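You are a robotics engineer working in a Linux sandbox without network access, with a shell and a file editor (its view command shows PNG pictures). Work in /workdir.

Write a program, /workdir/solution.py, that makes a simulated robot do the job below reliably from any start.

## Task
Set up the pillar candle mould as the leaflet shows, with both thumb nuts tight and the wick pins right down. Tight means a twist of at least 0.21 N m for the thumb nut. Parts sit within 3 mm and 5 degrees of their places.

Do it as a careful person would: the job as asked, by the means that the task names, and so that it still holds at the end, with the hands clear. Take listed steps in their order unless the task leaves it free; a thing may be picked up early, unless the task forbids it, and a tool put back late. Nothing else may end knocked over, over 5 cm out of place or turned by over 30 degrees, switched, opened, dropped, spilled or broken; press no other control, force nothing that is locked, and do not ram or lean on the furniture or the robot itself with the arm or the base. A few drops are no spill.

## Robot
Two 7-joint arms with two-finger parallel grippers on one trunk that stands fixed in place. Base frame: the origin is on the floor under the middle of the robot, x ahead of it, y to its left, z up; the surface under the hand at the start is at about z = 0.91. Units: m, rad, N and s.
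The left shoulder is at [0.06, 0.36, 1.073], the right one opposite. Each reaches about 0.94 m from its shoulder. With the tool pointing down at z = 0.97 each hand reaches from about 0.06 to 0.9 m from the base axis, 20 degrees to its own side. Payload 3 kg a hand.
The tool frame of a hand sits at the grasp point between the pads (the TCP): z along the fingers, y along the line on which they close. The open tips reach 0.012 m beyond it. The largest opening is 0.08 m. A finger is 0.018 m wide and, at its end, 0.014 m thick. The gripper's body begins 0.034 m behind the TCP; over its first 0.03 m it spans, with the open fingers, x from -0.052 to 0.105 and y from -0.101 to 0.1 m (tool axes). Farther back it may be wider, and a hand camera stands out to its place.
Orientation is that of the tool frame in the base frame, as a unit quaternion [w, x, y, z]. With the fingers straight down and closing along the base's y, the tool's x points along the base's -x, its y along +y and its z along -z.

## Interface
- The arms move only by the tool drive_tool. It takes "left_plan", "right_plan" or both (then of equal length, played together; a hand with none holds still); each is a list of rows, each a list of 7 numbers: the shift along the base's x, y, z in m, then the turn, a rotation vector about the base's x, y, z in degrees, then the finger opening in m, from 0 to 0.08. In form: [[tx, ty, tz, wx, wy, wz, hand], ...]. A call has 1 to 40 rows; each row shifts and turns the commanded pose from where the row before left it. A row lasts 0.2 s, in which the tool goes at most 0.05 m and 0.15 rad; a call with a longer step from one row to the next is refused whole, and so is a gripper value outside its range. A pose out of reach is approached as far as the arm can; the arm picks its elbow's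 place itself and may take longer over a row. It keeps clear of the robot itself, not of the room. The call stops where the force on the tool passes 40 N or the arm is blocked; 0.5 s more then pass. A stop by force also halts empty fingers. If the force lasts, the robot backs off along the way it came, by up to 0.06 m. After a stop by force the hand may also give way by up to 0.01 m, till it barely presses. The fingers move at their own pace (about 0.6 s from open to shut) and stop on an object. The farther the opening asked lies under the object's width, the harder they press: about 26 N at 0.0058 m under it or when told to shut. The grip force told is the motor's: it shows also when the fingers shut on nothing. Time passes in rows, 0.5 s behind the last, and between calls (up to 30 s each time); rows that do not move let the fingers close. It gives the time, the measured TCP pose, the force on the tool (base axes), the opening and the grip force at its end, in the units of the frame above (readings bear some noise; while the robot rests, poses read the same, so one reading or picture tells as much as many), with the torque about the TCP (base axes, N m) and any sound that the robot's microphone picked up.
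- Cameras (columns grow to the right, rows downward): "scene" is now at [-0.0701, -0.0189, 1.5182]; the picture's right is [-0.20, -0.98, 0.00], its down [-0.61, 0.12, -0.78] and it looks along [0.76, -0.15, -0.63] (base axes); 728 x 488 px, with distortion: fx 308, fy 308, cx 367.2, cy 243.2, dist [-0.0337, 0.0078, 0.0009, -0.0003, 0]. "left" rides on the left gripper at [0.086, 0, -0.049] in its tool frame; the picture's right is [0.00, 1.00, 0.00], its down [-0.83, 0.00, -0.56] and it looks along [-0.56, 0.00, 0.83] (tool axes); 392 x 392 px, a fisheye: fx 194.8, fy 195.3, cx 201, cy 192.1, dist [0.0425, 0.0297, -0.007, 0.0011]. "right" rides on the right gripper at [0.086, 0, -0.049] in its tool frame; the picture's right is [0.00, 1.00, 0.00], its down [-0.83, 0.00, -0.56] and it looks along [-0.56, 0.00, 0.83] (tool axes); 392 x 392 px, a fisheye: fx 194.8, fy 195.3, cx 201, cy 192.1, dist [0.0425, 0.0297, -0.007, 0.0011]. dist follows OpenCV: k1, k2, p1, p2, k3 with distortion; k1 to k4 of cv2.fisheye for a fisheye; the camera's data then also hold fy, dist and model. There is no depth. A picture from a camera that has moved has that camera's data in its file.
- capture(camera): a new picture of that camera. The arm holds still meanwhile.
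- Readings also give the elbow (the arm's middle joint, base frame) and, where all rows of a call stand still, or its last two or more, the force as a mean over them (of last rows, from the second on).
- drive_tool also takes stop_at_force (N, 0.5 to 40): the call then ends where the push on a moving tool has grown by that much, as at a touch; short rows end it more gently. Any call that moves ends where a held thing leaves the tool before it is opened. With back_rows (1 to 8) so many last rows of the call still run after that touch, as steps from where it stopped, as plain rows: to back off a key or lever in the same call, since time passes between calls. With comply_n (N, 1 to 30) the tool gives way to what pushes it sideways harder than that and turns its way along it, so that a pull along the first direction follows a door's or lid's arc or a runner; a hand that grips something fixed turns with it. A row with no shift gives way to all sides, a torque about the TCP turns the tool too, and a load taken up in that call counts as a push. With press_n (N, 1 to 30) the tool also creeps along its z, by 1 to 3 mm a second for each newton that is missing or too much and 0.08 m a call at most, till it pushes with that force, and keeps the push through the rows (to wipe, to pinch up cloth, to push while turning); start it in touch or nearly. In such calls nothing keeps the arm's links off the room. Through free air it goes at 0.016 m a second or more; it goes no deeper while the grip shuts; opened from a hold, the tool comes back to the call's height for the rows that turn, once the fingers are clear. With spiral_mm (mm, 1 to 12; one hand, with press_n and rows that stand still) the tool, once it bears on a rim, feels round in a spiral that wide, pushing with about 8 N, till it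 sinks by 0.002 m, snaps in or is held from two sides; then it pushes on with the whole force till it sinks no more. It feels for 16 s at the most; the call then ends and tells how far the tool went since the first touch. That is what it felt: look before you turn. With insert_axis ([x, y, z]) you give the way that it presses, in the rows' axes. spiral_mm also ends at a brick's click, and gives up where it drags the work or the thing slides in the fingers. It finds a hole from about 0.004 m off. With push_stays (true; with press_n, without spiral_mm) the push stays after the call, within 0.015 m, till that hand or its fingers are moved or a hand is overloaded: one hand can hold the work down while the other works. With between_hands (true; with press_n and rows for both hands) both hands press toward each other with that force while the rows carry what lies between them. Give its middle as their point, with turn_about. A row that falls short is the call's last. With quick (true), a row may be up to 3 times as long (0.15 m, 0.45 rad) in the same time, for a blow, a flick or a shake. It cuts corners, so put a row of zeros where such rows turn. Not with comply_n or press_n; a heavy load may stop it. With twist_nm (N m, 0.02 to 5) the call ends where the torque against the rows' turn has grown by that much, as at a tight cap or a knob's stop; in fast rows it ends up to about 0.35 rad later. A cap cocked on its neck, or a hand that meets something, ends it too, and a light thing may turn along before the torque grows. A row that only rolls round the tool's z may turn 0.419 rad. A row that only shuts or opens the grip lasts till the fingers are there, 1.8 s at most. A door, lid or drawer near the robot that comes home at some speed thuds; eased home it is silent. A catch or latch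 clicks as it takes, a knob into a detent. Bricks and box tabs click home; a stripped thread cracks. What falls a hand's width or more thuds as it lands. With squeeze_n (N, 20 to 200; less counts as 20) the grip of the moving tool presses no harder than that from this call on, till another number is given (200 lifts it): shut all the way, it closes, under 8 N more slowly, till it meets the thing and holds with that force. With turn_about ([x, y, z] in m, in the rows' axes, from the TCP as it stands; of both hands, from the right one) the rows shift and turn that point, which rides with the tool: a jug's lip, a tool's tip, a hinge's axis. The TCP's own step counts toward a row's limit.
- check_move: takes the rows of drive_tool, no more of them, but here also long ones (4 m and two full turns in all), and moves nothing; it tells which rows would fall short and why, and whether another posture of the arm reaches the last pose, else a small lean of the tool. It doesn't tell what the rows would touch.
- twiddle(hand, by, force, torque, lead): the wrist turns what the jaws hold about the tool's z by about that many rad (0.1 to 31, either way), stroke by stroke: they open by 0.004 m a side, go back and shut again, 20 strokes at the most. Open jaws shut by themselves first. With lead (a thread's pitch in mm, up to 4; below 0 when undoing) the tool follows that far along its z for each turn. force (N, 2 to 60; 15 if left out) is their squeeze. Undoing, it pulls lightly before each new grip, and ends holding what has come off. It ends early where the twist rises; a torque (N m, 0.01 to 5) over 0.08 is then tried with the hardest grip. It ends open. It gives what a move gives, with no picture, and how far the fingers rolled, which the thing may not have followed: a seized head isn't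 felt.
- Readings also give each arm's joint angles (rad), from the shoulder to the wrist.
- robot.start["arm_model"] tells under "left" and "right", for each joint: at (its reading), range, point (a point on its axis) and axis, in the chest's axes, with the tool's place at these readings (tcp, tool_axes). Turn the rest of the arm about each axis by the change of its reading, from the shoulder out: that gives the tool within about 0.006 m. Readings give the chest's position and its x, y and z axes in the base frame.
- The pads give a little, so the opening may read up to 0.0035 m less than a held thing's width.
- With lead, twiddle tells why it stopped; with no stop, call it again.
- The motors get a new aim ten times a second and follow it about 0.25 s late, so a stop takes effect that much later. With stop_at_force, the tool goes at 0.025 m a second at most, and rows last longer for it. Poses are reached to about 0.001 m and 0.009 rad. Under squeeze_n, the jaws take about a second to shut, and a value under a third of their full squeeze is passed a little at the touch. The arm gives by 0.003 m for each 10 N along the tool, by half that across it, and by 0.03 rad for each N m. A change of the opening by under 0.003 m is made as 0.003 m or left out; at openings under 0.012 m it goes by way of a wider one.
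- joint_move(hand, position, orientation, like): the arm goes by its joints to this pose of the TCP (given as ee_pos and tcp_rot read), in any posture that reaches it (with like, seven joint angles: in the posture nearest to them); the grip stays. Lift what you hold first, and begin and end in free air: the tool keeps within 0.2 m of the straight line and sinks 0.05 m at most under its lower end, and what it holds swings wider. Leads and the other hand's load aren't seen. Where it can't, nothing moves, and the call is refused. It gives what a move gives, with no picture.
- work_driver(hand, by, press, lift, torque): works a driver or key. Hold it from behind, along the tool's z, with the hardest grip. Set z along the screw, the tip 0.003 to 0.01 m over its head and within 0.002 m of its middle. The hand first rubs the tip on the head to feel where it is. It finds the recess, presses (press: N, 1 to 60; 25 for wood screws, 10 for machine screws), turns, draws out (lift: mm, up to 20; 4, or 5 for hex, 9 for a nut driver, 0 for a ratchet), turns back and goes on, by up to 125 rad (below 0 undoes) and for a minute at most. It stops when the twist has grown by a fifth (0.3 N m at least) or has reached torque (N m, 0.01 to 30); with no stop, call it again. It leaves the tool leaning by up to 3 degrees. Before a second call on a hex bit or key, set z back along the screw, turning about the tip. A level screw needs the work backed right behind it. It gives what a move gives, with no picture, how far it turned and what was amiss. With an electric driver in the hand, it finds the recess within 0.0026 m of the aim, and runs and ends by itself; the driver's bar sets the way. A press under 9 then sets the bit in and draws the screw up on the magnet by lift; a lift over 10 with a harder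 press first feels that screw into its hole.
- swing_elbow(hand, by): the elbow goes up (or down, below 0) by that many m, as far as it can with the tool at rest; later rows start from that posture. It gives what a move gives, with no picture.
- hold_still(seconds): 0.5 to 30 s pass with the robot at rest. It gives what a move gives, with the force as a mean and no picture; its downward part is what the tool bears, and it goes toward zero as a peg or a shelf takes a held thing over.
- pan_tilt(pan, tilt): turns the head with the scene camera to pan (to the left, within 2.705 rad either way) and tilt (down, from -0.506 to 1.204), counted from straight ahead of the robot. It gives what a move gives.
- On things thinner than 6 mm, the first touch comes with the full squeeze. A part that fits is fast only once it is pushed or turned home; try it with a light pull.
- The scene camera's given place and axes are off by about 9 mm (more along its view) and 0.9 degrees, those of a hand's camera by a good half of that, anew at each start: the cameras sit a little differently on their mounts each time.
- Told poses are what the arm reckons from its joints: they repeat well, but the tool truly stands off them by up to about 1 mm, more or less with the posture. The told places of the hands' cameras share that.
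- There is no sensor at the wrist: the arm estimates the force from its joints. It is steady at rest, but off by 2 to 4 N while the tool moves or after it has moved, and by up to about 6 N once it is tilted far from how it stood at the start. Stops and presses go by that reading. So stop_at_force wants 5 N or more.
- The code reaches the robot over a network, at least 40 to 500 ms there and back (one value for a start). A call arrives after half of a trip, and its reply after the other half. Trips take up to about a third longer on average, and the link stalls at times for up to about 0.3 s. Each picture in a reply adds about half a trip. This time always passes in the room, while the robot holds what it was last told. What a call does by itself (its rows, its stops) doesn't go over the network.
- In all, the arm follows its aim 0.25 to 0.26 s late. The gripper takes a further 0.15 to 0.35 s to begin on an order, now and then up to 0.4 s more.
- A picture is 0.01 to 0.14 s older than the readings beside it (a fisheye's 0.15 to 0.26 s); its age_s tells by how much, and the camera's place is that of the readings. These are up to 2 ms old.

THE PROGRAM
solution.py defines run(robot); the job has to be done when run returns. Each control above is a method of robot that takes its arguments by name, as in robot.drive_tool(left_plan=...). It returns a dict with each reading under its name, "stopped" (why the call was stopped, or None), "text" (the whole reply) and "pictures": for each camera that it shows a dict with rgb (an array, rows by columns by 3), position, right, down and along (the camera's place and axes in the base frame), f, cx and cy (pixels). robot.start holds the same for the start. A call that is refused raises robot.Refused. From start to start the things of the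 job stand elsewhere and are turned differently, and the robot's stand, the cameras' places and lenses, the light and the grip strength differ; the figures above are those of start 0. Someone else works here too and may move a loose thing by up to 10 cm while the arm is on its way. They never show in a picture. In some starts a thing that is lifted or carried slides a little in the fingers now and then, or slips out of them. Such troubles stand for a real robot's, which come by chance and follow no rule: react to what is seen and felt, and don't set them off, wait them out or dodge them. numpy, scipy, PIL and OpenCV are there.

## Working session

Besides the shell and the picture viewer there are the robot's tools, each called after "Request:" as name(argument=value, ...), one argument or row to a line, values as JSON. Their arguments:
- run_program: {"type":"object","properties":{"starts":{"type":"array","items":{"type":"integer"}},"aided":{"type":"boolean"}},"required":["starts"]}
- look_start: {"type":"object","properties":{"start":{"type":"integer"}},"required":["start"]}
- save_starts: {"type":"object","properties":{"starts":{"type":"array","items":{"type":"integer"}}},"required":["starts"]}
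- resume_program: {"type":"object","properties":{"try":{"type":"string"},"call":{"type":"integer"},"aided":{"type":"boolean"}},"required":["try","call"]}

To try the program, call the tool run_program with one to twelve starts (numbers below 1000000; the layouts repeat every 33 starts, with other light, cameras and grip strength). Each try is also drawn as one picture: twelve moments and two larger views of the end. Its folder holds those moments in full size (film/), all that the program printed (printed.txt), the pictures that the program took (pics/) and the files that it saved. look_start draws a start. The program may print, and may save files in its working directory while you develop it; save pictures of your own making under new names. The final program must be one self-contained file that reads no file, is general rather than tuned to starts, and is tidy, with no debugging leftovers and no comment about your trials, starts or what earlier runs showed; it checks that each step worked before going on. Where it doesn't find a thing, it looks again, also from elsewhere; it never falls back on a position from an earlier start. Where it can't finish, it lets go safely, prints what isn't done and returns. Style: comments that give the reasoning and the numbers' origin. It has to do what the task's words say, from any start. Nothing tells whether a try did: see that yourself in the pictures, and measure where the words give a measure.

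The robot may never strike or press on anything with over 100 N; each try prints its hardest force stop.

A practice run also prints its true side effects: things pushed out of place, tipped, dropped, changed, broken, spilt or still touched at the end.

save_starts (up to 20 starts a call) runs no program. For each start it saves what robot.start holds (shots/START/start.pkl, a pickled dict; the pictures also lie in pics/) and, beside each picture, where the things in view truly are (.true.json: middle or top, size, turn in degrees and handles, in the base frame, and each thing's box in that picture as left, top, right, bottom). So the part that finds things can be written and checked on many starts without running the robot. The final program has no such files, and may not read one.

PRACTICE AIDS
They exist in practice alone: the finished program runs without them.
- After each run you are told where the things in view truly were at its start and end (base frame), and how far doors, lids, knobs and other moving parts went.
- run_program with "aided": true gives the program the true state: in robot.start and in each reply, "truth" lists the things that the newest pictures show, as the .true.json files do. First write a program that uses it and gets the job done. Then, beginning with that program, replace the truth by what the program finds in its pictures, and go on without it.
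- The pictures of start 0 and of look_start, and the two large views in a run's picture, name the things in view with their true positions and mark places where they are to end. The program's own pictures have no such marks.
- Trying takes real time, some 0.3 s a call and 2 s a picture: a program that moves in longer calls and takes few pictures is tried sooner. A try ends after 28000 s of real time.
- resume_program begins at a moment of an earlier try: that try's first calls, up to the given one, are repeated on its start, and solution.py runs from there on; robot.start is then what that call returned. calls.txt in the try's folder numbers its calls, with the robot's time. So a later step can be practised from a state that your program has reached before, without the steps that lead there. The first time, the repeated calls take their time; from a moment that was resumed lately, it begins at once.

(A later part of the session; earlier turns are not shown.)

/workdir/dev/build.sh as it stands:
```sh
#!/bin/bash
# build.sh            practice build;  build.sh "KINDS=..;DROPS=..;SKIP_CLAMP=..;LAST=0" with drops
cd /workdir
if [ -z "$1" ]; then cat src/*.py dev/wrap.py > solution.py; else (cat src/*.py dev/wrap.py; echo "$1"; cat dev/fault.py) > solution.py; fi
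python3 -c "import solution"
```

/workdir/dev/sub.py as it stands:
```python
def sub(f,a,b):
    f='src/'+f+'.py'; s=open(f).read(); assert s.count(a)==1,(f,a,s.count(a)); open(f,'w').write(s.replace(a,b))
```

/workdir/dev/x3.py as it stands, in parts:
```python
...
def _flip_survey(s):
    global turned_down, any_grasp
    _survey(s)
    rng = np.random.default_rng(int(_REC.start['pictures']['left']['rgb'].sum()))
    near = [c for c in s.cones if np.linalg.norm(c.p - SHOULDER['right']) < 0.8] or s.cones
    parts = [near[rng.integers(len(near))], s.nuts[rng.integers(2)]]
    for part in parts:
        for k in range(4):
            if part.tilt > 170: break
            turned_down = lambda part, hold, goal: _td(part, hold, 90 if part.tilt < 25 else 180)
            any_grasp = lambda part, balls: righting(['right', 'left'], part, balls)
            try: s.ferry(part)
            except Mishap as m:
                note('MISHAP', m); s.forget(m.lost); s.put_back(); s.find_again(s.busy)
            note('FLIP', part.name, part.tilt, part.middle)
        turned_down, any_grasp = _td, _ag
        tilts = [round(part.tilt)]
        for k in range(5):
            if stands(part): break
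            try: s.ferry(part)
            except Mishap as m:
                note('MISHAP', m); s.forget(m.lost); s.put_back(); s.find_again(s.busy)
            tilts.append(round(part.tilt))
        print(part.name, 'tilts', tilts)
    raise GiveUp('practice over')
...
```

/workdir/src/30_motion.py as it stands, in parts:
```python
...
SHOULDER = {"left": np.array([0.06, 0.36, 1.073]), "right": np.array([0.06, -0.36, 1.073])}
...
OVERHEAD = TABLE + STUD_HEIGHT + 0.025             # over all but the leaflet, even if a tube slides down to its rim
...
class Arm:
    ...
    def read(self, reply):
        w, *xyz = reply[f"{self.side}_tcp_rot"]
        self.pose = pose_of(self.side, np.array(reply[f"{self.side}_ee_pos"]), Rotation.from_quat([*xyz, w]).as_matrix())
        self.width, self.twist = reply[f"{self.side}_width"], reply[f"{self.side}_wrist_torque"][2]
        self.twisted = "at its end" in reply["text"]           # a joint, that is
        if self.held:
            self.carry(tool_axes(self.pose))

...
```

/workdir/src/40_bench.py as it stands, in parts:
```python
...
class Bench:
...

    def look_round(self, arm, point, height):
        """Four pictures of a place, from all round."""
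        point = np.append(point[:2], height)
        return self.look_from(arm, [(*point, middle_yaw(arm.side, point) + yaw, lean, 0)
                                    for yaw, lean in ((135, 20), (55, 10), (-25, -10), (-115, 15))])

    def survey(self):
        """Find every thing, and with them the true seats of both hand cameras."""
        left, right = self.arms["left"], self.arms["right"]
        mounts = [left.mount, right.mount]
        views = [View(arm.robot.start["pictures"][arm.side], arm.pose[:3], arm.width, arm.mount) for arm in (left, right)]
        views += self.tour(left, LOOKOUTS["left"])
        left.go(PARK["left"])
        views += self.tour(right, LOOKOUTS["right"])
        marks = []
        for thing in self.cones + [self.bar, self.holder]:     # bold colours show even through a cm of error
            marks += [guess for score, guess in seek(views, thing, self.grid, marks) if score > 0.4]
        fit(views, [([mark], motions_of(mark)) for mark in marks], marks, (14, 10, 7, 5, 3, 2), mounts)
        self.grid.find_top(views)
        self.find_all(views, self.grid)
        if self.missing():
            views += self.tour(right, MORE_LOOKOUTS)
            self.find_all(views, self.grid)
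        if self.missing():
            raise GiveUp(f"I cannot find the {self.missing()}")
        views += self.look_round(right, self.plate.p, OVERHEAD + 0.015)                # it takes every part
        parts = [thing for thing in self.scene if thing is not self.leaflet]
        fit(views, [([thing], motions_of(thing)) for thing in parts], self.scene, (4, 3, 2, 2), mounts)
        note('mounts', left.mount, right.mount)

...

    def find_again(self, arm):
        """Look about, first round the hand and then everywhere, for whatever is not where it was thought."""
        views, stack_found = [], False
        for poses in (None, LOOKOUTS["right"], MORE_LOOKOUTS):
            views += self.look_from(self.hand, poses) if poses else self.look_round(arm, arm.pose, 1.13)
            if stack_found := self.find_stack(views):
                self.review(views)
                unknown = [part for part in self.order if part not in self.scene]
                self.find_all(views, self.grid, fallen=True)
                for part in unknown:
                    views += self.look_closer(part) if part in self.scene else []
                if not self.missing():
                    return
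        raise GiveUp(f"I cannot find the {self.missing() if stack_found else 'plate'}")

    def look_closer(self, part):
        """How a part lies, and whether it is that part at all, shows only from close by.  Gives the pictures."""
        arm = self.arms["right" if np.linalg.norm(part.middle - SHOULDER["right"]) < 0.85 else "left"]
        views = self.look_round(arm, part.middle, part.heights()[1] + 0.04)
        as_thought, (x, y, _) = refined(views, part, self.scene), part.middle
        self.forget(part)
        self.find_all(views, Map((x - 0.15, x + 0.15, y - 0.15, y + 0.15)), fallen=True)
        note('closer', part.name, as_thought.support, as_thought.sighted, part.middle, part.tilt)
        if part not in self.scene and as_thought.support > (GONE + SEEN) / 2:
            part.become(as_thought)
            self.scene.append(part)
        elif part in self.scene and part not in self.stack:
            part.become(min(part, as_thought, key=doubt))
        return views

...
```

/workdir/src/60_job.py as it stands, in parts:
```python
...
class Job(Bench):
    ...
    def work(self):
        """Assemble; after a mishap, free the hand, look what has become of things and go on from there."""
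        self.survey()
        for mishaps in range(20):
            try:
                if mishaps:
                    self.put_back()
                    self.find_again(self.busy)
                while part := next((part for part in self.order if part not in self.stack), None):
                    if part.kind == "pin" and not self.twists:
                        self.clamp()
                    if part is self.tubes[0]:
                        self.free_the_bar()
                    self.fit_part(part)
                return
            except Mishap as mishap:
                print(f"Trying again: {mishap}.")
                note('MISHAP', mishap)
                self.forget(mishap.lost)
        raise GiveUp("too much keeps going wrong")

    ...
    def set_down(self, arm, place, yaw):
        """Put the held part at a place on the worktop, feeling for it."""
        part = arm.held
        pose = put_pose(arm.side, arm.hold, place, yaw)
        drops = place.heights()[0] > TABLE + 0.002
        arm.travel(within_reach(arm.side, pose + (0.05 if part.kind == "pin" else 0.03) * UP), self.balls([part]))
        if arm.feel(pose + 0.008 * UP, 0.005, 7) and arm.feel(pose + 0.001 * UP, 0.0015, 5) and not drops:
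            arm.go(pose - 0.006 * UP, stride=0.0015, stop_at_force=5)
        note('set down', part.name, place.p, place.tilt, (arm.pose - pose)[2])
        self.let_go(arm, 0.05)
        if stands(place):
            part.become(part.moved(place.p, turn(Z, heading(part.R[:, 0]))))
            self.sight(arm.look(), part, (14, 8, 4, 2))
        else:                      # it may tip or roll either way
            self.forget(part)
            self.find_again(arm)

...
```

```bash
cd /workdir && grep -h "FERRY" runs/03*/notes.txt runs/02*/notes.txt | grep " left " | python3 -c "
import sys,re
ys=[]
for l in sys.stdin:
    a=re.findall(r'\[([^\]]*)\]',l); t=[float(x) for x in a[0].split(',')]; p=[float(x) for x in a[1].split(',')]
    ys.append((p[1],t[1],l.split()[2:4]))
ys.sort(); print(len(ys)); print(ys[:14]); print(sorted(y[1] for y in ys)[:6])"
```

```text
117
[(-0.4, 0.0408, ['FERRY', 'medium']), (-0.384, 0.0383, ['FERRY', 'medium']), (-0.384, 0.0391, ['FERRY', 'medium']), (-0.384, 0.0405, ['FERRY', 'medium']), (-0.384, 0.0727, ['FERRY', 'medium']), (-0.384, 0.1056, ['FERRY', 'narrow']), (-0.384, 0.1058, ['FERRY', 'narrow']), (-0.384, 0.1059, ['FERRY', 'narrow']), (-0.304, -0.055, ['FERRY', 'wide']), (-0.256, 0.1269, ['FERRY', 'medium']), (-0.096, 0.0761, ['FERRY', 'medium']), (-0.096, 0.0762, ['FERRY', 'medium']), (-0.096, 0.0762, ['FERRY', 'medium']), (-0.096, 0.0763, ['FERRY', 'medium'])]
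[-0.055, -0.0071, -0.0057, -0.0057, -0.005, 0.0383]
```

```bash
cd /workdir && python3 - <<'EOF'
exec(open('dev/sub.py').read())
sub('40_bench', '''    def look_round(self, arm, point, height):
        """Four pictures of a place, from all round."""
        point = np.append(point[:2], height)
''', '''    def look_round(self, point, height):
        """Four pictures of a place from all round, by the right hand if it reaches: the left arm would have to cross it."""
        point = np.append(point[:2], height)
        arm = self.arms["right" if point[1] < 0 or np.linalg.norm((point - SHOULDER["right"])[:2]) < 0.835 else "left"]
''')
sub('40_bench', "views += self.look_round(right, self.plate.p, OVERHEAD + 0.015)                # it takes every part", "views += self.look_round(self.plate.p, OVERHEAD + 0.015)                       # it takes every part")
sub('40_bench', "def find_again(self, arm):", "def find_again(self):")
sub('40_bench', "self.look_round(arm, arm.pose, 1.13)", "self.look_round(self.busy.pose, 1.13)")
sub('40_bench', '''        arm = self.arms["right" if np.linalg.norm(part.middle - SHOULDER["right"]) < 0.85 else "left"]
        views = self.look_round(arm, part.middle,''', '''        views = self.look_round(part.middle,''')
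sub('60_job', "self.find_again(self.busy)", "self.find_again()")
sub('60_job', "self.find_again(arm)", "self.find_again()")
s=open('dev/x3.py').read().replace('find_again(s.busy)','find_again()'); open('dev/x3.py','w').write(s)
EOF
grep -n "find_again\|look_round" src/*.py; dev/build.sh "KINDS=('cone','tube','nut','pin','bar');DROPS=4;SKIP_CLAMP=0;LAST=0"
```

```text
src/40_bench.py:156:    def look_round(self, point, height):
src/40_bench.py:182:        views += self.look_round(self.plate.p, OVERHEAD + 0.015)                       # it takes every part
src/40_bench.py:223:    def find_again(self):
src/40_bench.py:227:            views += self.look_from(self.hand, poses) if poses else self.look_round(self.busy.pose, 1.13)
src/40_bench.py:240:        views = self.look_round(part.middle, part.heights()[1] + 0.04)
src/60_job.py:32:                    self.find_again()
src/60_job.py:126:            self.find_again()
```

Request:
run_program(
  starts=[7,8,9,10,11,12,13,14],
  aided=true,
)

```text
start 7: the program ran to its end; ended at 844 s after 440 calls; force stops 0; side effects: none; picture: runs/044_start7/film.png
truly, at the start (base frame, m): mould plate middle [0.634, -0.15, 0.978], turned 84.0 degrees; red silicone cone middle [0.766, -0.094, 0.922], turned -138.0 degrees; narrow mould tube middle [0.776, 0.006, 0.95], turned 143.0 degrees; yellow silicone cone middle [0.932, 0.071, 0.922], turned -50.0 degrees; medium mould tube middle [0.669, 0.048, 0.95], turned 70.0 degrees; blue silicone cone middle [0.567, 0.048, 0.922], turned -9.0 degrees; wide mould tube middle [0.703, 0.141, 0.95], turned -176.0 degrees; clamp bar middle [0.514, -0.202, 0.916], turned -90.0 degrees; wick pin middle [0.775, -0.296, 0.977], turned -23.0 degrees; wick pin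 middle [0.755, -0.342, 0.977], turned -23.0 degrees; wick pin middle [0.738, -0.38, 0.977], turned -23.0 degrees; thumb nut middle [0.603, -0.317, 0.917], turned 141.0 degrees; thumb nut middle [0.654, -0.513, 0.917], turned 147.0 degrees; pin holder middle [0.756, -0.34, 0.932], turned -113.0 degrees
truly, at the end (base frame, m): mould plate middle [0.633, -0.149, 0.978], turned 84.0 degrees; red silicone cone middle [0.627, -0.212, 0.934], turned 176.0 degrees; narrow mould tube middle [0.627, -0.212, 0.976], turned -44.0 degrees; yellow silicone cone middle [0.633, -0.149, 0.934], turned -15.0 degrees; medium mould tube middle [0.645, -0.04, 0.978], turned 53.0 degrees; blue silicone cone middle [0.639, -0.085, 0.934], turned -169.0 degrees; wide mould tube middle [0.526, -0.016, 0.95], turned 153.0 degrees; clamp bar middle [0.623, -0.415, 0.916], turned 150.0 degrees; wick pin middle [0.775, -0.296, 0.977], turned -23.0 degrees; wick pin middle [0.755, -0.342, 0.977], turned -23.0 degrees; wick pin middle [0.738, -0.38, 0.977], turned -23.0 degrees; thumb nut middle [0.603, -0.317, 0.917], turned 141.0 degrees; thumb nut middle [0.654, -0.513, 0.917], turned 147.0 degrees
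truly, parts that move: sink unit cupboard door turns from 0 (shut) to 94 (open) degrees: 0 at the start, 0 to 0 on the way, 0 at the end
Trying again: the wide tube slipped out of the fingers.
Trying again: the wide cone does not go in.
Trying again: the narrow tube slipped out of the fingers.
Trying again: the medium tube slipped out of the fingers.
Stopping: I cannot find the medium tube.
Not done: medium tube, wide tube, bar, nut, nut, pin, pin, pin, tightening the nuts

start 8: the program ran to its end; ended at 1562 s after 891 calls; force stops 0; side effects: none; picture: runs/044_start8/film.png
truly, at the start (base frame, m): mould plate middle [0.699, -0.174, 0.978], turned 136.0 degrees; red silicone cone middle [0.633, 0.086, 0.922], turned -154.0 degrees; narrow mould tube middle [0.74, 0.0, 0.95], turned 98.0 degrees; yellow silicone cone middle [0.744, 0.115, 0.922], turned 45.0 degrees; medium mould tube middle [0.946, 0.124, 0.95], turned 165.0 degrees; blue silicone cone middle [0.657, -0.01, 0.922], turned -5.0 degrees; wide mould tube middle [0.543, 0.088, 0.95], turned 33.0 degrees; clamp bar middle [0.535, -0.155, 0.916], turned -85.0 degrees; wick pin middle [0.755, -0.36, 0.977], turned -32.0 degrees; wick pin middle [0.729, -0.402, 0.977], turned -31.0 degrees; wick pin middle [0.707, -0.439, 0.977], turned -31.0 degrees; thumb nut middle [0.6, -0.353, 0.917], turned 22.0 degrees; thumb nut middle [0.531, -0.432, 0.917], turned -96.0 degrees; pin holder middle [0.73, -0.401, 0.932], turned -121.0 degrees
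truly, at the end (base frame, m): mould plate middle [0.698, -0.179, 0.978], turned 134.0 degrees; red silicone cone middle [0.742, -0.226, 0.934], turned -99.0 degrees; narrow mould tube middle [0.741, -0.226, 0.976], turned 51.0 degrees; yellow silicone cone middle [0.698, -0.179, 0.934], turned -80.0 degrees; medium mould tube middle [0.697, -0.18, 0.976], turned 41.0 degrees; blue silicone cone middle [0.653, -0.132, 0.934], turned -152.0 degrees; wide mould tube middle [0.653, -0.132, 0.976], turned -154.0 degrees; clamp bar middle [0.698, -0.179, 1.022], turned -46.0 degrees; wick pin middle [0.742, -0.225, 0.987], turned 134.0 degrees; wick pin middle [0.653, -0.133, 0.987], turned 48.0 degrees; wick pin middle [0.698, -0.179, 0.987], turned 122.0 degrees; thumb nut middle [0.771, -0.255, 1.035], turned 35.0 degrees; thumb nut middle [0.624, -0.102, 1.035], turned -73.0 degrees
truly, parts that move: sink unit cupboard door turns from 0 (shut) to 94 (open) degrees: 0 at the start, 0 to 0 on the way, 0 at the end
Trying again: the wide tube slipped out of the fingers.
Trying again: the nut slipped out of the fingers.
The nuts hold 0.41 and 0.41 N m.
Trying again: the pin slipped out of the fingers.
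Trying again: the pin slipped out of the fingers.
The mould is set up.

start 9: the program ran to its end; ended at 1393 s after 800 calls; force stops 0; side effects: none; picture: runs/044_start9/film.png
truly, at the start (base frame, m): mould plate middle [0.695, -0.197, 0.978], turned -87.0 degrees; red silicone cone middle [0.679, 0.021, 0.922], turned -116.0 degrees; narrow mould tube middle [0.503, -0.041, 0.95], turned 16.0 degrees; yellow silicone cone middle [0.779, -0.007, 0.922], turned -159.0 degrees; medium mould tube middle [0.532, 0.144, 0.95], turned -10.0 degrees; blue silicone cone middle [0.583, 0.017, 0.922], turned -162.0 degrees; wide mould tube middle [0.652, 0.17, 0.95], turned 108.0 degrees; clamp bar middle [0.537, -0.238, 0.916], turned -103.0 degrees; wick pin middle [0.767, -0.381, 0.977], turned -34.0 degrees; wick pin middle [0.739, -0.422, 0.977], turned -34.0 degrees; wick pin middle [0.716, -0.458, 0.977], turned -34.0 degrees; thumb nut middle [0.618, -0.413, 0.917], turned -159.0 degrees; thumb nut middle [0.628, -0.521, 0.917], turned 129.0 degrees; pin holder middle [0.74, -0.421, 0.932], turned -124.0 degrees
truly, at the end (base frame, m): mould plate middle [0.695, -0.198, 0.978], turned -86.0 degrees; red silicone cone middle [0.691, -0.133, 0.934], turned 97.0 degrees; narrow mould tube middle [0.691, -0.133, 0.976], turned -113.0 degrees; yellow silicone cone middle [0.695, -0.197, 0.934], turned 43.0 degrees; medium mould tube middle [0.695, -0.197, 0.976], turned -41.0 degrees; blue silicone cone middle [0.7, -0.261, 0.934], turned -174.0 degrees; wide mould tube middle [0.7, -0.261, 0.976], turned 62.0 degrees; clamp bar middle [0.696, -0.198, 1.022], turned -86.0 degrees; wick pin middle [0.696, -0.198, 0.987],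 turned -86.0 degrees; wick pin middle [0.7, -0.262, 0.987], turned 81.0 degrees; wick pin middle [0.691, -0.134, 0.987], turned 95.0 degrees; thumb nut middle [0.688, -0.092, 1.035], turned -114.0 degrees; thumb nut middle [0.702, -0.303, 1.035], turned 106.0 degrees
truly, parts that move: sink unit cupboard door turns from 0 (shut) to 94 (open) degrees: 0 at the start, 0 to 0 on the way, 0 at the end
Trying again: the narrow cone slipped out of the fingers.
Trying again: the wide cone does not sit on its seat.
Trying again: the wide tube slipped out of the fingers.
Trying again: the nut slipped out of the fingers.
The nuts hold 0.56 and 0.54 N m.
Trying again: the pin slipped out of the fingers.
The mould is set up.

start 10: the program ran to its end; ended at 921 s after 444 calls; force stops 0; side effects: none; picture: runs/044_start10/film.png
truly, at the start (base frame, m): mould plate middle [0.678, -0.175, 0.978], turned -90.0 degrees; red silicone cone middle [0.655, 0.013, 0.922], turned -30.0 degrees; narrow mould tube middle [0.587, 0.109, 0.95], turned 39.0 degrees; yellow silicone cone middle [0.797, -0.203, 0.922], turned 62.0 degrees; medium mould tube middle [0.704, 0.148, 0.95], turned -163.0 degrees; blue silicone cone middle [0.572, 0.026, 0.922], turned 108.0 degrees; wide mould tube middle [0.749, 0.06, 0.95], turned -51.0 degrees; clamp bar middle [0.525, -0.197, 0.916], turned -81.0 degrees; wick pin middle [0.763, -0.386, 0.977], turned 11.0 degrees; wick pin middle [0.772, -0.435, 0.977], turned 11.0 degrees; wick pin middle [0.78, -0.477, 0.977], turned 11.0 degrees; thumb nut middle [0.635, -0.36, 0.917], turned -159.0 degrees; thumb nut middle [0.563, -0.493, 0.917], turned 153.0 degrees; pin holder middle [0.772, -0.433, 0.932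], turned -79.0 degrees
truly, at the end (base frame, m): mould plate middle [0.678, -0.175, 0.978], turned -90.0 degrees; red silicone cone middle [0.678, -0.11, 0.934], turned 119.0 degrees; narrow mould tube middle [0.678, -0.11, 0.976], turned -97.0 degrees; yellow silicone cone middle [0.679, -0.175, 0.934], turned -21.0 degrees; medium mould tube middle [0.679, -0.176, 0.976], turned 31.0 degrees; blue silicone cone middle [0.679, -0.239, 0.934], turned 43.0 degrees; wide mould tube middle [0.678, -0.239, 0.976], turned 160.0 degrees; clamp bar middle [0.679, -0.174, 1.022], turned -90.0 degrees; wick pin middle [0.763, -0.386, 0.977], turned 11.0 degrees; wick pin middle [0.772, -0.435, 0.977], turned 11.0 degrees; wick pin middle [0.78, -0.477, 0.977], turned 11.0 degrees; thumb nut middle [0.678, -0.069, 1.043], turned -126.0 degrees; thumb nut middle [0.658, -0.292, 0.935], turned 154.0 degrees
truly, parts that move: sink unit cupboard door turns from 0 (shut) to 94 (open) degrees: 0 at the start, 0 to 0 on the way, 0 at the end
Trying again: the medium cone slipped out of the fingers.
Trying again: the medium cone slipped out of the fingers.
Trying again: the wide cone slipped out of the fingers.
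Trying again: the wide cone slipped out of the fingers.
Trying again: the wide tube slipped out of the fingers.
Trying again: the nut slipped out of the fingers.
Stopping: neither hand can get at the nut.
Not done: nut, pin, pin, pin, tightening the nuts

start 11: the program ran to its end; ended at 989 s after 597 calls; force stops 0; side effects: none; picture: runs/044_start11/film.png
truly, at the start (base frame, m): mould plate middle [0.685, -0.192, 0.978], turned -90.0 degrees; red silicone cone middle [0.762, -0.017, 0.922], turned -120.0 degrees; narrow mould tube middle [0.781, -0.097, 0.95], turned 97.0 degrees; yellow silicone cone middle [0.576, -0.117, 0.922], turned -168.0 degrees; medium mould tube middle [0.579, 0.14, 0.95], turned 66.0 degrees; blue silicone cone middle [0.595, 0.03, 0.922], turned -62.0 degrees; wide mould tube middle [0.692, 0.064, 0.95], turned -168.0 degrees; clamp bar middle [0.521, -0.436, 0.916], turned 89.0 degrees; wick pin middle [0.747, -0.377, 0.977], turned -14.0 degrees; wick pin middle [0.735, -0.426, 0.977], turned -14.0 degrees; wick pin middle [0.725, -0.467, 0.977], turned -14.0 degrees; thumb nut middle [0.595, -0.225, 0.917], turned 98.0 degrees; thumb nut middle [0.636, -0.471, 0.917], turned -1.0 degrees; pin holder middle [0.735, -0.424, 0.932], turned -104.0 degrees
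truly, at the end (base frame, m): mould plate middle [0.684, -0.191, 0.978], turned -91.0 degrees; red silicone cone middle [0.684, -0.127, 0.934], turned -143.0 degrees; narrow mould tube middle [0.684, -0.127, 0.976], turned -84.0 degrees; yellow silicone cone middle [0.684, -0.191, 0.934], turned -171.0 degrees; medium mould tube middle [0.684, -0.191, 0.976], turned 36.0 degrees; blue silicone cone middle [0.683, -0.254, 0.934], turned -65.0 degrees; wide mould tube middle [0.683, -0.255, 0.976], turned 114.0 degrees; clamp bar middle [0.684, -0.191, 1.022], turned 89.0 degrees; wick pin middle [0.836, -0.264, 0.915], turned -180.0 degrees; wick pin middle [0.735, -0.425, 0.977], turned -14.0 degrees; wick pin middle [0.725, -0.466, 0.977], turned -14.0 degrees; thumb nut middle [0.685, -0.085, 1.035], turned 144.0 degrees; thumb nut middle [0.682, -0.297, 1.035], turned -2.0 degrees
truly, parts that move: sink unit cupboard door turns from 0 (shut) to 94 (open) degrees: 0 at the start, 0 to 0 on the way, 0 at the end
Trying again: the wide cone slipped out of the fingers.
Trying again: the medium tube slipped out of the fingers.
The nuts hold 0.61 and 0.54 N m.
Trying again: the pin slipped out of the fingers.
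Stopping: neither hand can get at the pin.
Not done: pin, pin, pin

start 12: the program ran to its end; ended at 1405 s after 747 calls; force stops 0; side effects: none; picture: runs/044_start12/film.png
truly, at the start (base frame, m): mould plate middle [0.749, -0.144, 0.978], turned 90.0 degrees; red silicone cone middle [0.646, -0.075, 0.922], turned 172.0 degrees; narrow mould tube middle [0.774, 0.032, 0.95], turned 76.0 degrees; yellow silicone cone middle [0.642, -0.164, 0.922], turned -48.0 degrees; medium mould tube middle [0.498, 0.027, 0.95], turned 28.0 degrees; blue silicone cone middle [0.601, 0.038, 0.922], turned -115.0 degrees; wide mould tube middle [0.669, 0.138, 0.95], turned 31.0 degrees; clamp bar middle [0.556, -0.182, 0.916], turned -86.0 degrees; wick pin middle [0.69, -0.383, 0.977], turned 20.0 degrees; wick pin middle [0.707, -0.429, 0.977], turned 20.0 degrees; wick pin middle [0.721, -0.469, 0.977], turned 20.0 degrees; thumb nut middle [0.627, -0.244, 0.917], turned -21.0 degrees; thumb nut middle [0.658, -0.54, 0.917], turned 157.0 degrees; pin holder middle [0.706, -0.428, 0.932], turned -70.0 degrees
truly, at the end (base frame, m): mould plate middle [0.752, -0.144, 0.978], turned 90.0 degrees; red silicone cone middle [0.752, -0.207, 0.934], turned 171.0 degrees; narrow mould tube middle [0.752, -0.207, 0.976], turned -81.0 degrees; yellow silicone cone middle [0.752, -0.144, 0.934], turned -41.0 degrees; medium mould tube middle [0.752, -0.144, 0.976], turned 4.0 degrees; blue silicone cone middle [0.752, -0.08, 0.934], turned 127.0 degrees; wide mould tube middle [0.752, -0.08, 0.976], turned 154.0 degrees; clamp bar middle [0.752, -0.144, 1.022], turned -90.0 degrees; wick pin middle [0.693, -0.391, 0.977], turned 19.0 degrees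; wick pin middle [0.752, -0.208, 0.987], turned 89.0 degrees; wick pin middle [0.722, -0.474, 0.977], turned 20.0 degrees; thumb nut middle [0.751, -0.25, 1.035], turned 100.0 degrees; thumb nut middle [0.753, -0.038, 1.035], turned -147.0 degrees
truly, parts that move: sink unit cupboard door turns from 0 (shut) to 94 (open) degrees: 0 at the start, 0 to 0 on the way, 0 at the end
Trying again: the bar slipped out of the fingers.
Trying again: the nut is not where it was.
Trying again: the nut slipped out of the fingers.
Trying again: the nut slipped out of the fingers.
The nuts hold 0.57 and 0.41 N m.
Trying again: the pin slipped out of the fingers.
Stopping: practice over.
Not done: pin, pin

start 13: the program ran to its end; ended at 1277 s after 789 calls; force stops 0; side effects: none; picture: runs/044_start13/film.png
truly, at the start (base frame, m): mould plate middle [0.649, -0.147, 0.978], turned -92.0 degrees; red silicone cone middle [0.763, -0.065, 0.922], turned 171.0 degrees; narrow mould tube middle [0.746, -0.227, 0.95], turned -138.0 degrees; yellow silicone cone middle [0.742, 0.135, 0.922], turned -57.0 degrees; medium mould tube middle [0.513, 0.101, 0.95], turned -140.0 degrees; blue silicone cone middle [0.545, 0.013, 0.922], turned -1.0 degrees; wide mould tube middle [0.655, 0.133, 0.95], turned 95.0 degrees; clamp bar middle [0.536, -0.154, 0.916], turned -80.0 degrees; wick pin middle [0.736, -0.352, 0.977], turned 7.0 degrees; wick pin middle [0.742, -0.402, 0.977], turned 7.0 degrees; wick pin middle [0.747, -0.444, 0.977], turned 7.0 degrees; thumb nut middle [0.565, -0.311, 0.917], turned -153.0 degrees; thumb nut middle [0.542, -0.513, 0.917], turned 91.0 degrees; pin holder middle [0.741, -0.4, 0.932], turned -83.0 degrees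; leaflet middle [0.962, -0.098, 1.043], turned -87.0 degrees
truly, at the end (base frame, m): mould plate middle [0.653, -0.142, 0.978], turned -99.0 degrees; red silicone cone middle [0.663, -0.079, 0.934], turned -10.0 degrees; narrow mould tube middle [0.663, -0.078, 0.976], turned 106.0 degrees; yellow silicone cone middle [0.653, -0.142, 0.934], turned -175.0 degrees; medium mould tube middle [0.653, -0.143, 0.976], turned -171.0 degrees; blue silicone cone middle [0.643, -0.205, 0.934], turned 35.0 degrees; wide mould tube middle [0.644, -0.205, 0.976], turned 12.0 degrees; clamp bar middle [0.653, -0.141, 1.023], turned -99.0 degrees; wick pin middle [0.736, -0.352, 0.977], turned 7.0 degrees; wick pin middle [0.742, -0.402, 0.977], turned 7.0 degrees; wick pin middle [0.747, -0.444, 0.977], turned 7.0 degrees; thumb nut middle [0.636, -0.247, 1.038], turned 28.0 degrees; thumb nut middle [0.669, -0.037, 1.035], turned -44.0 degrees
truly, parts that move: sink unit cupboard door turns from 0 (shut) to 94 (open) degrees: 0 at the start, 0 to 0 on the way, 0 at the end
Trying again: the medium cone slipped out of the fingers.
Trying again: the wide cone slipped out of the fingers.
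Trying again: the wide tube slipped out of the fingers.
Trying again: the nut slipped out of the fingers.
The nuts hold 0.46 and 0.50 N m.
Stopping: practice over.
Not done: pin, pin, pin

start 14: the program ran to its end; ended at 459 s after 264 calls; force stops 0; side effects: none; picture: runs/044_start14/film.png
truly, at the start (base frame, m): mould plate middle [0.663, -0.217, 0.978], turned -86.0 degrees; red silicone cone middle [0.792, -0.117, 0.922], turned -2.0 degrees; narrow mould tube middle [0.792, -0.289, 0.95], turned -110.0 degrees; yellow silicone cone middle [0.733, -0.005, 0.922], turned 160.0 degrees; medium mould tube middle [0.519, -0.015, 0.95], turned 95.0 degrees; blue silicone cone middle [0.616, 0.024, 0.922], turned 16.0 degrees; wide mould tube middle [0.895, 0.103, 0.95], turned -84.0 degrees; clamp bar middle [0.509, -0.261, 0.916], turned -88.0 degrees; wick pin middle [0.685, -0.418, 0.977], turned 30.0 degrees; wick pin middle [0.71, -0.461, 0.977], turned 30.0 degrees; wick pin middle [0.731, -0.498, 0.977], turned 30.0 degrees; thumb nut middle [0.601, -0.386, 0.917], turned -119.0 degrees; thumb nut middle [0.574, -0.51, 0.917], turned -8.0 degrees; pin holder middle [0.709, -0.459, 0.932], turned -60.0 degrees
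truly, at the end (base frame, m): mould plate middle [0.663, -0.217, 0.978], turned -86.0 degrees; red silicone cone middle [0.657, -0.153, 0.934], turned -174.0 degrees; narrow mould tube middle [0.657, -0.153, 0.976], turned 88.0 degrees; yellow silicone cone middle [0.663, -0.217, 0.934], turned 106.0 degrees; medium mould tube middle [0.663, -0.218, 0.976], turned 71.0 degrees; blue silicone cone middle [0.668, -0.281, 0.934], turned 65.0 degrees; wide mould tube middle [0.668, -0.28, 0.976], turned -17.0 degrees; clamp bar middle [0.544, -0.231, 0.916], turned -87.0 degrees; wick pin middle [0.685, -0.418, 0.977], turned 30.0 degrees; wick pin middle [0.71, -0.461, 0.977], turned 30.0 degrees; wick pin middle [0.731, -0.498, 0.977], turned 30.0 degrees; thumb nut middle [0.601, -0.386, 0.917], turned -119.0 degrees; thumb nut middle [0.574, -0.51, 0.917], turned -8.0 degrees
truly, parts that move: sink unit cupboard door turns from 0 (shut) to 94 (open) degrees: 0 at the start, 0 to 0 on the way, 0 at the end
Trying again: the wide tube slipped out of the fingers.
Trying again: the bar slipped out of the fingers.
Stopping: neither hand can get at the bar.
Not done: bar, nut, nut, pin, pin, pin, tightening the nuts
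```

```bash
cd /workdir && ls && wc -l src/*.py && cat runs/044_start13/printed.txt | head -60; ls runs/044_start13
```

```text
bak
dev
pics
runs
shots
solution.py
src
start0
view
   265 src/10_shapes.py
   353 src/20_vision.py
   226 src/30_motion.py
   341 src/40_bench.py
   228 src/50_plan.py
   409 src/60_job.py
  1822 total
Trying again: the medium cone slipped out of the fingers.
Trying again: the wide cone slipped out of the fingers.
Trying again: the wide tube slipped out of the fingers.
Trying again: the nut slipped out of the fingers.
The nuts hold 0.46 and 0.50 N m.
Stopping: practice over.
Not done: pin, pin, pin
calls.txt
film
film.png
log.pkl
notes.txt
pics
printed.txt
solution.py
```

```bash
cd /workdir && tail -40 runs/044_start13/notes.txt | cut -c1-220
```

```text
1128.2 #669 stroke 296 -0.2 -0.1148
1135.7 #674 stack [1.2719,-0.2989] -1.168 0.7644 416
1135.7 #674 nut 1 1.894 0.7639 72 296
1140.9 #678 stroke 113.4 0.12 -0.0828
1147.5 #683 stack [-1.0692,-0.1597] -1.055 0.8103 419
1147.5 #683 nut 1 1.611 0.8169 71 296
1152.0 #688 stack [-0.1898,0.3272] 0.07706 0.8081 423
1152.0 #688 nut 1 1.67 0.7917 72 296
1159.7 #694 wind 1 20 40 0/16 22/10 -17/14
1164.3 #697 stack [-0.224,0.2955] -0.9183 0.6873 309
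1167.1 #699 stack [-0.1443,-0.3486] 0.08985 0.7923 292
1167.1 #699 nut 0 1.985 0.7671 73 296
1174.7 #705 wind 0 20 40 0/12 -14/14 -5/16
1178.8 #709 stack [0.5591,1.6947] -0.4907 0.8106 295
1178.8 #709 nut 0 2.24 0.7838 74 296
1193.4 #722 wind 0 45 4 0/6 19/10 5/12 2/14 -1/12 -7/10 -28/8 -3/8 21/8 12/10
1197.4 #725 stack [1.7484,1.1135] -1.19 0.8834 402
1200.0 #727 stack [-0.2454,0.1969] 0.04767 0.7965 423
1200.0 #727 nut 1 1.822 0.7571 70 296
1230.5 #756 wind 1 45 68 0/12 25/12 12/12 16/12 14/12 5/12 1/8 -5/6 10/6 9/6 5/6 19/6 20/6 24/6 21/6 23/6 34/8 34/10 30/12 20/12 13/12 -3/8 5/6 30/6 50/8 51/10
1236.7 #759 stack [-0.8233,0.836] -1.265 0.6317 301
1239.3 #761 stack [0.4356,-0.2771] 0.2447 0.7265 268
1239.3 #761 nut 0 2.374 0.6849 73 296
1255.5 #775 wind 0 45 8 0/6 62/6 31/10 25/12 25/12 13/12 2/10 9/6 22/6 38/8 23/10
1259.6 #778 stack [2.3582,1.4276] -1.526 0.7707 394
1262.4 #780 stack [0.0306,0.1211] -0.01385 0.6616 452
1262.4 #780 nut 1 1.777 0.7123 73 296
1270.4 #787 wind 1 45 12 0/6 44/6 50/8 47/10
1270.4 #787 GIVE UP Traceback (most recent call last):
  File "solution.py", line 1814, in run
    job.work()
    ~~~~~~~~^^
  File "solution.py", line 1451, in work
    self.fit_part(part)
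    ~~~~~~~~~~~~~^^^^^^
  File "solution.py", line 1865, in _fp
    if s.order.index(part) > max(s.order.index(p) for p in s.dropped + s.to_drop): raise GiveUp('practice over')
                                                                                   ^^^^^^^^^^^^^^^^^^^^^^^^^^^^^
<run_path>.GiveUp: practice over
```

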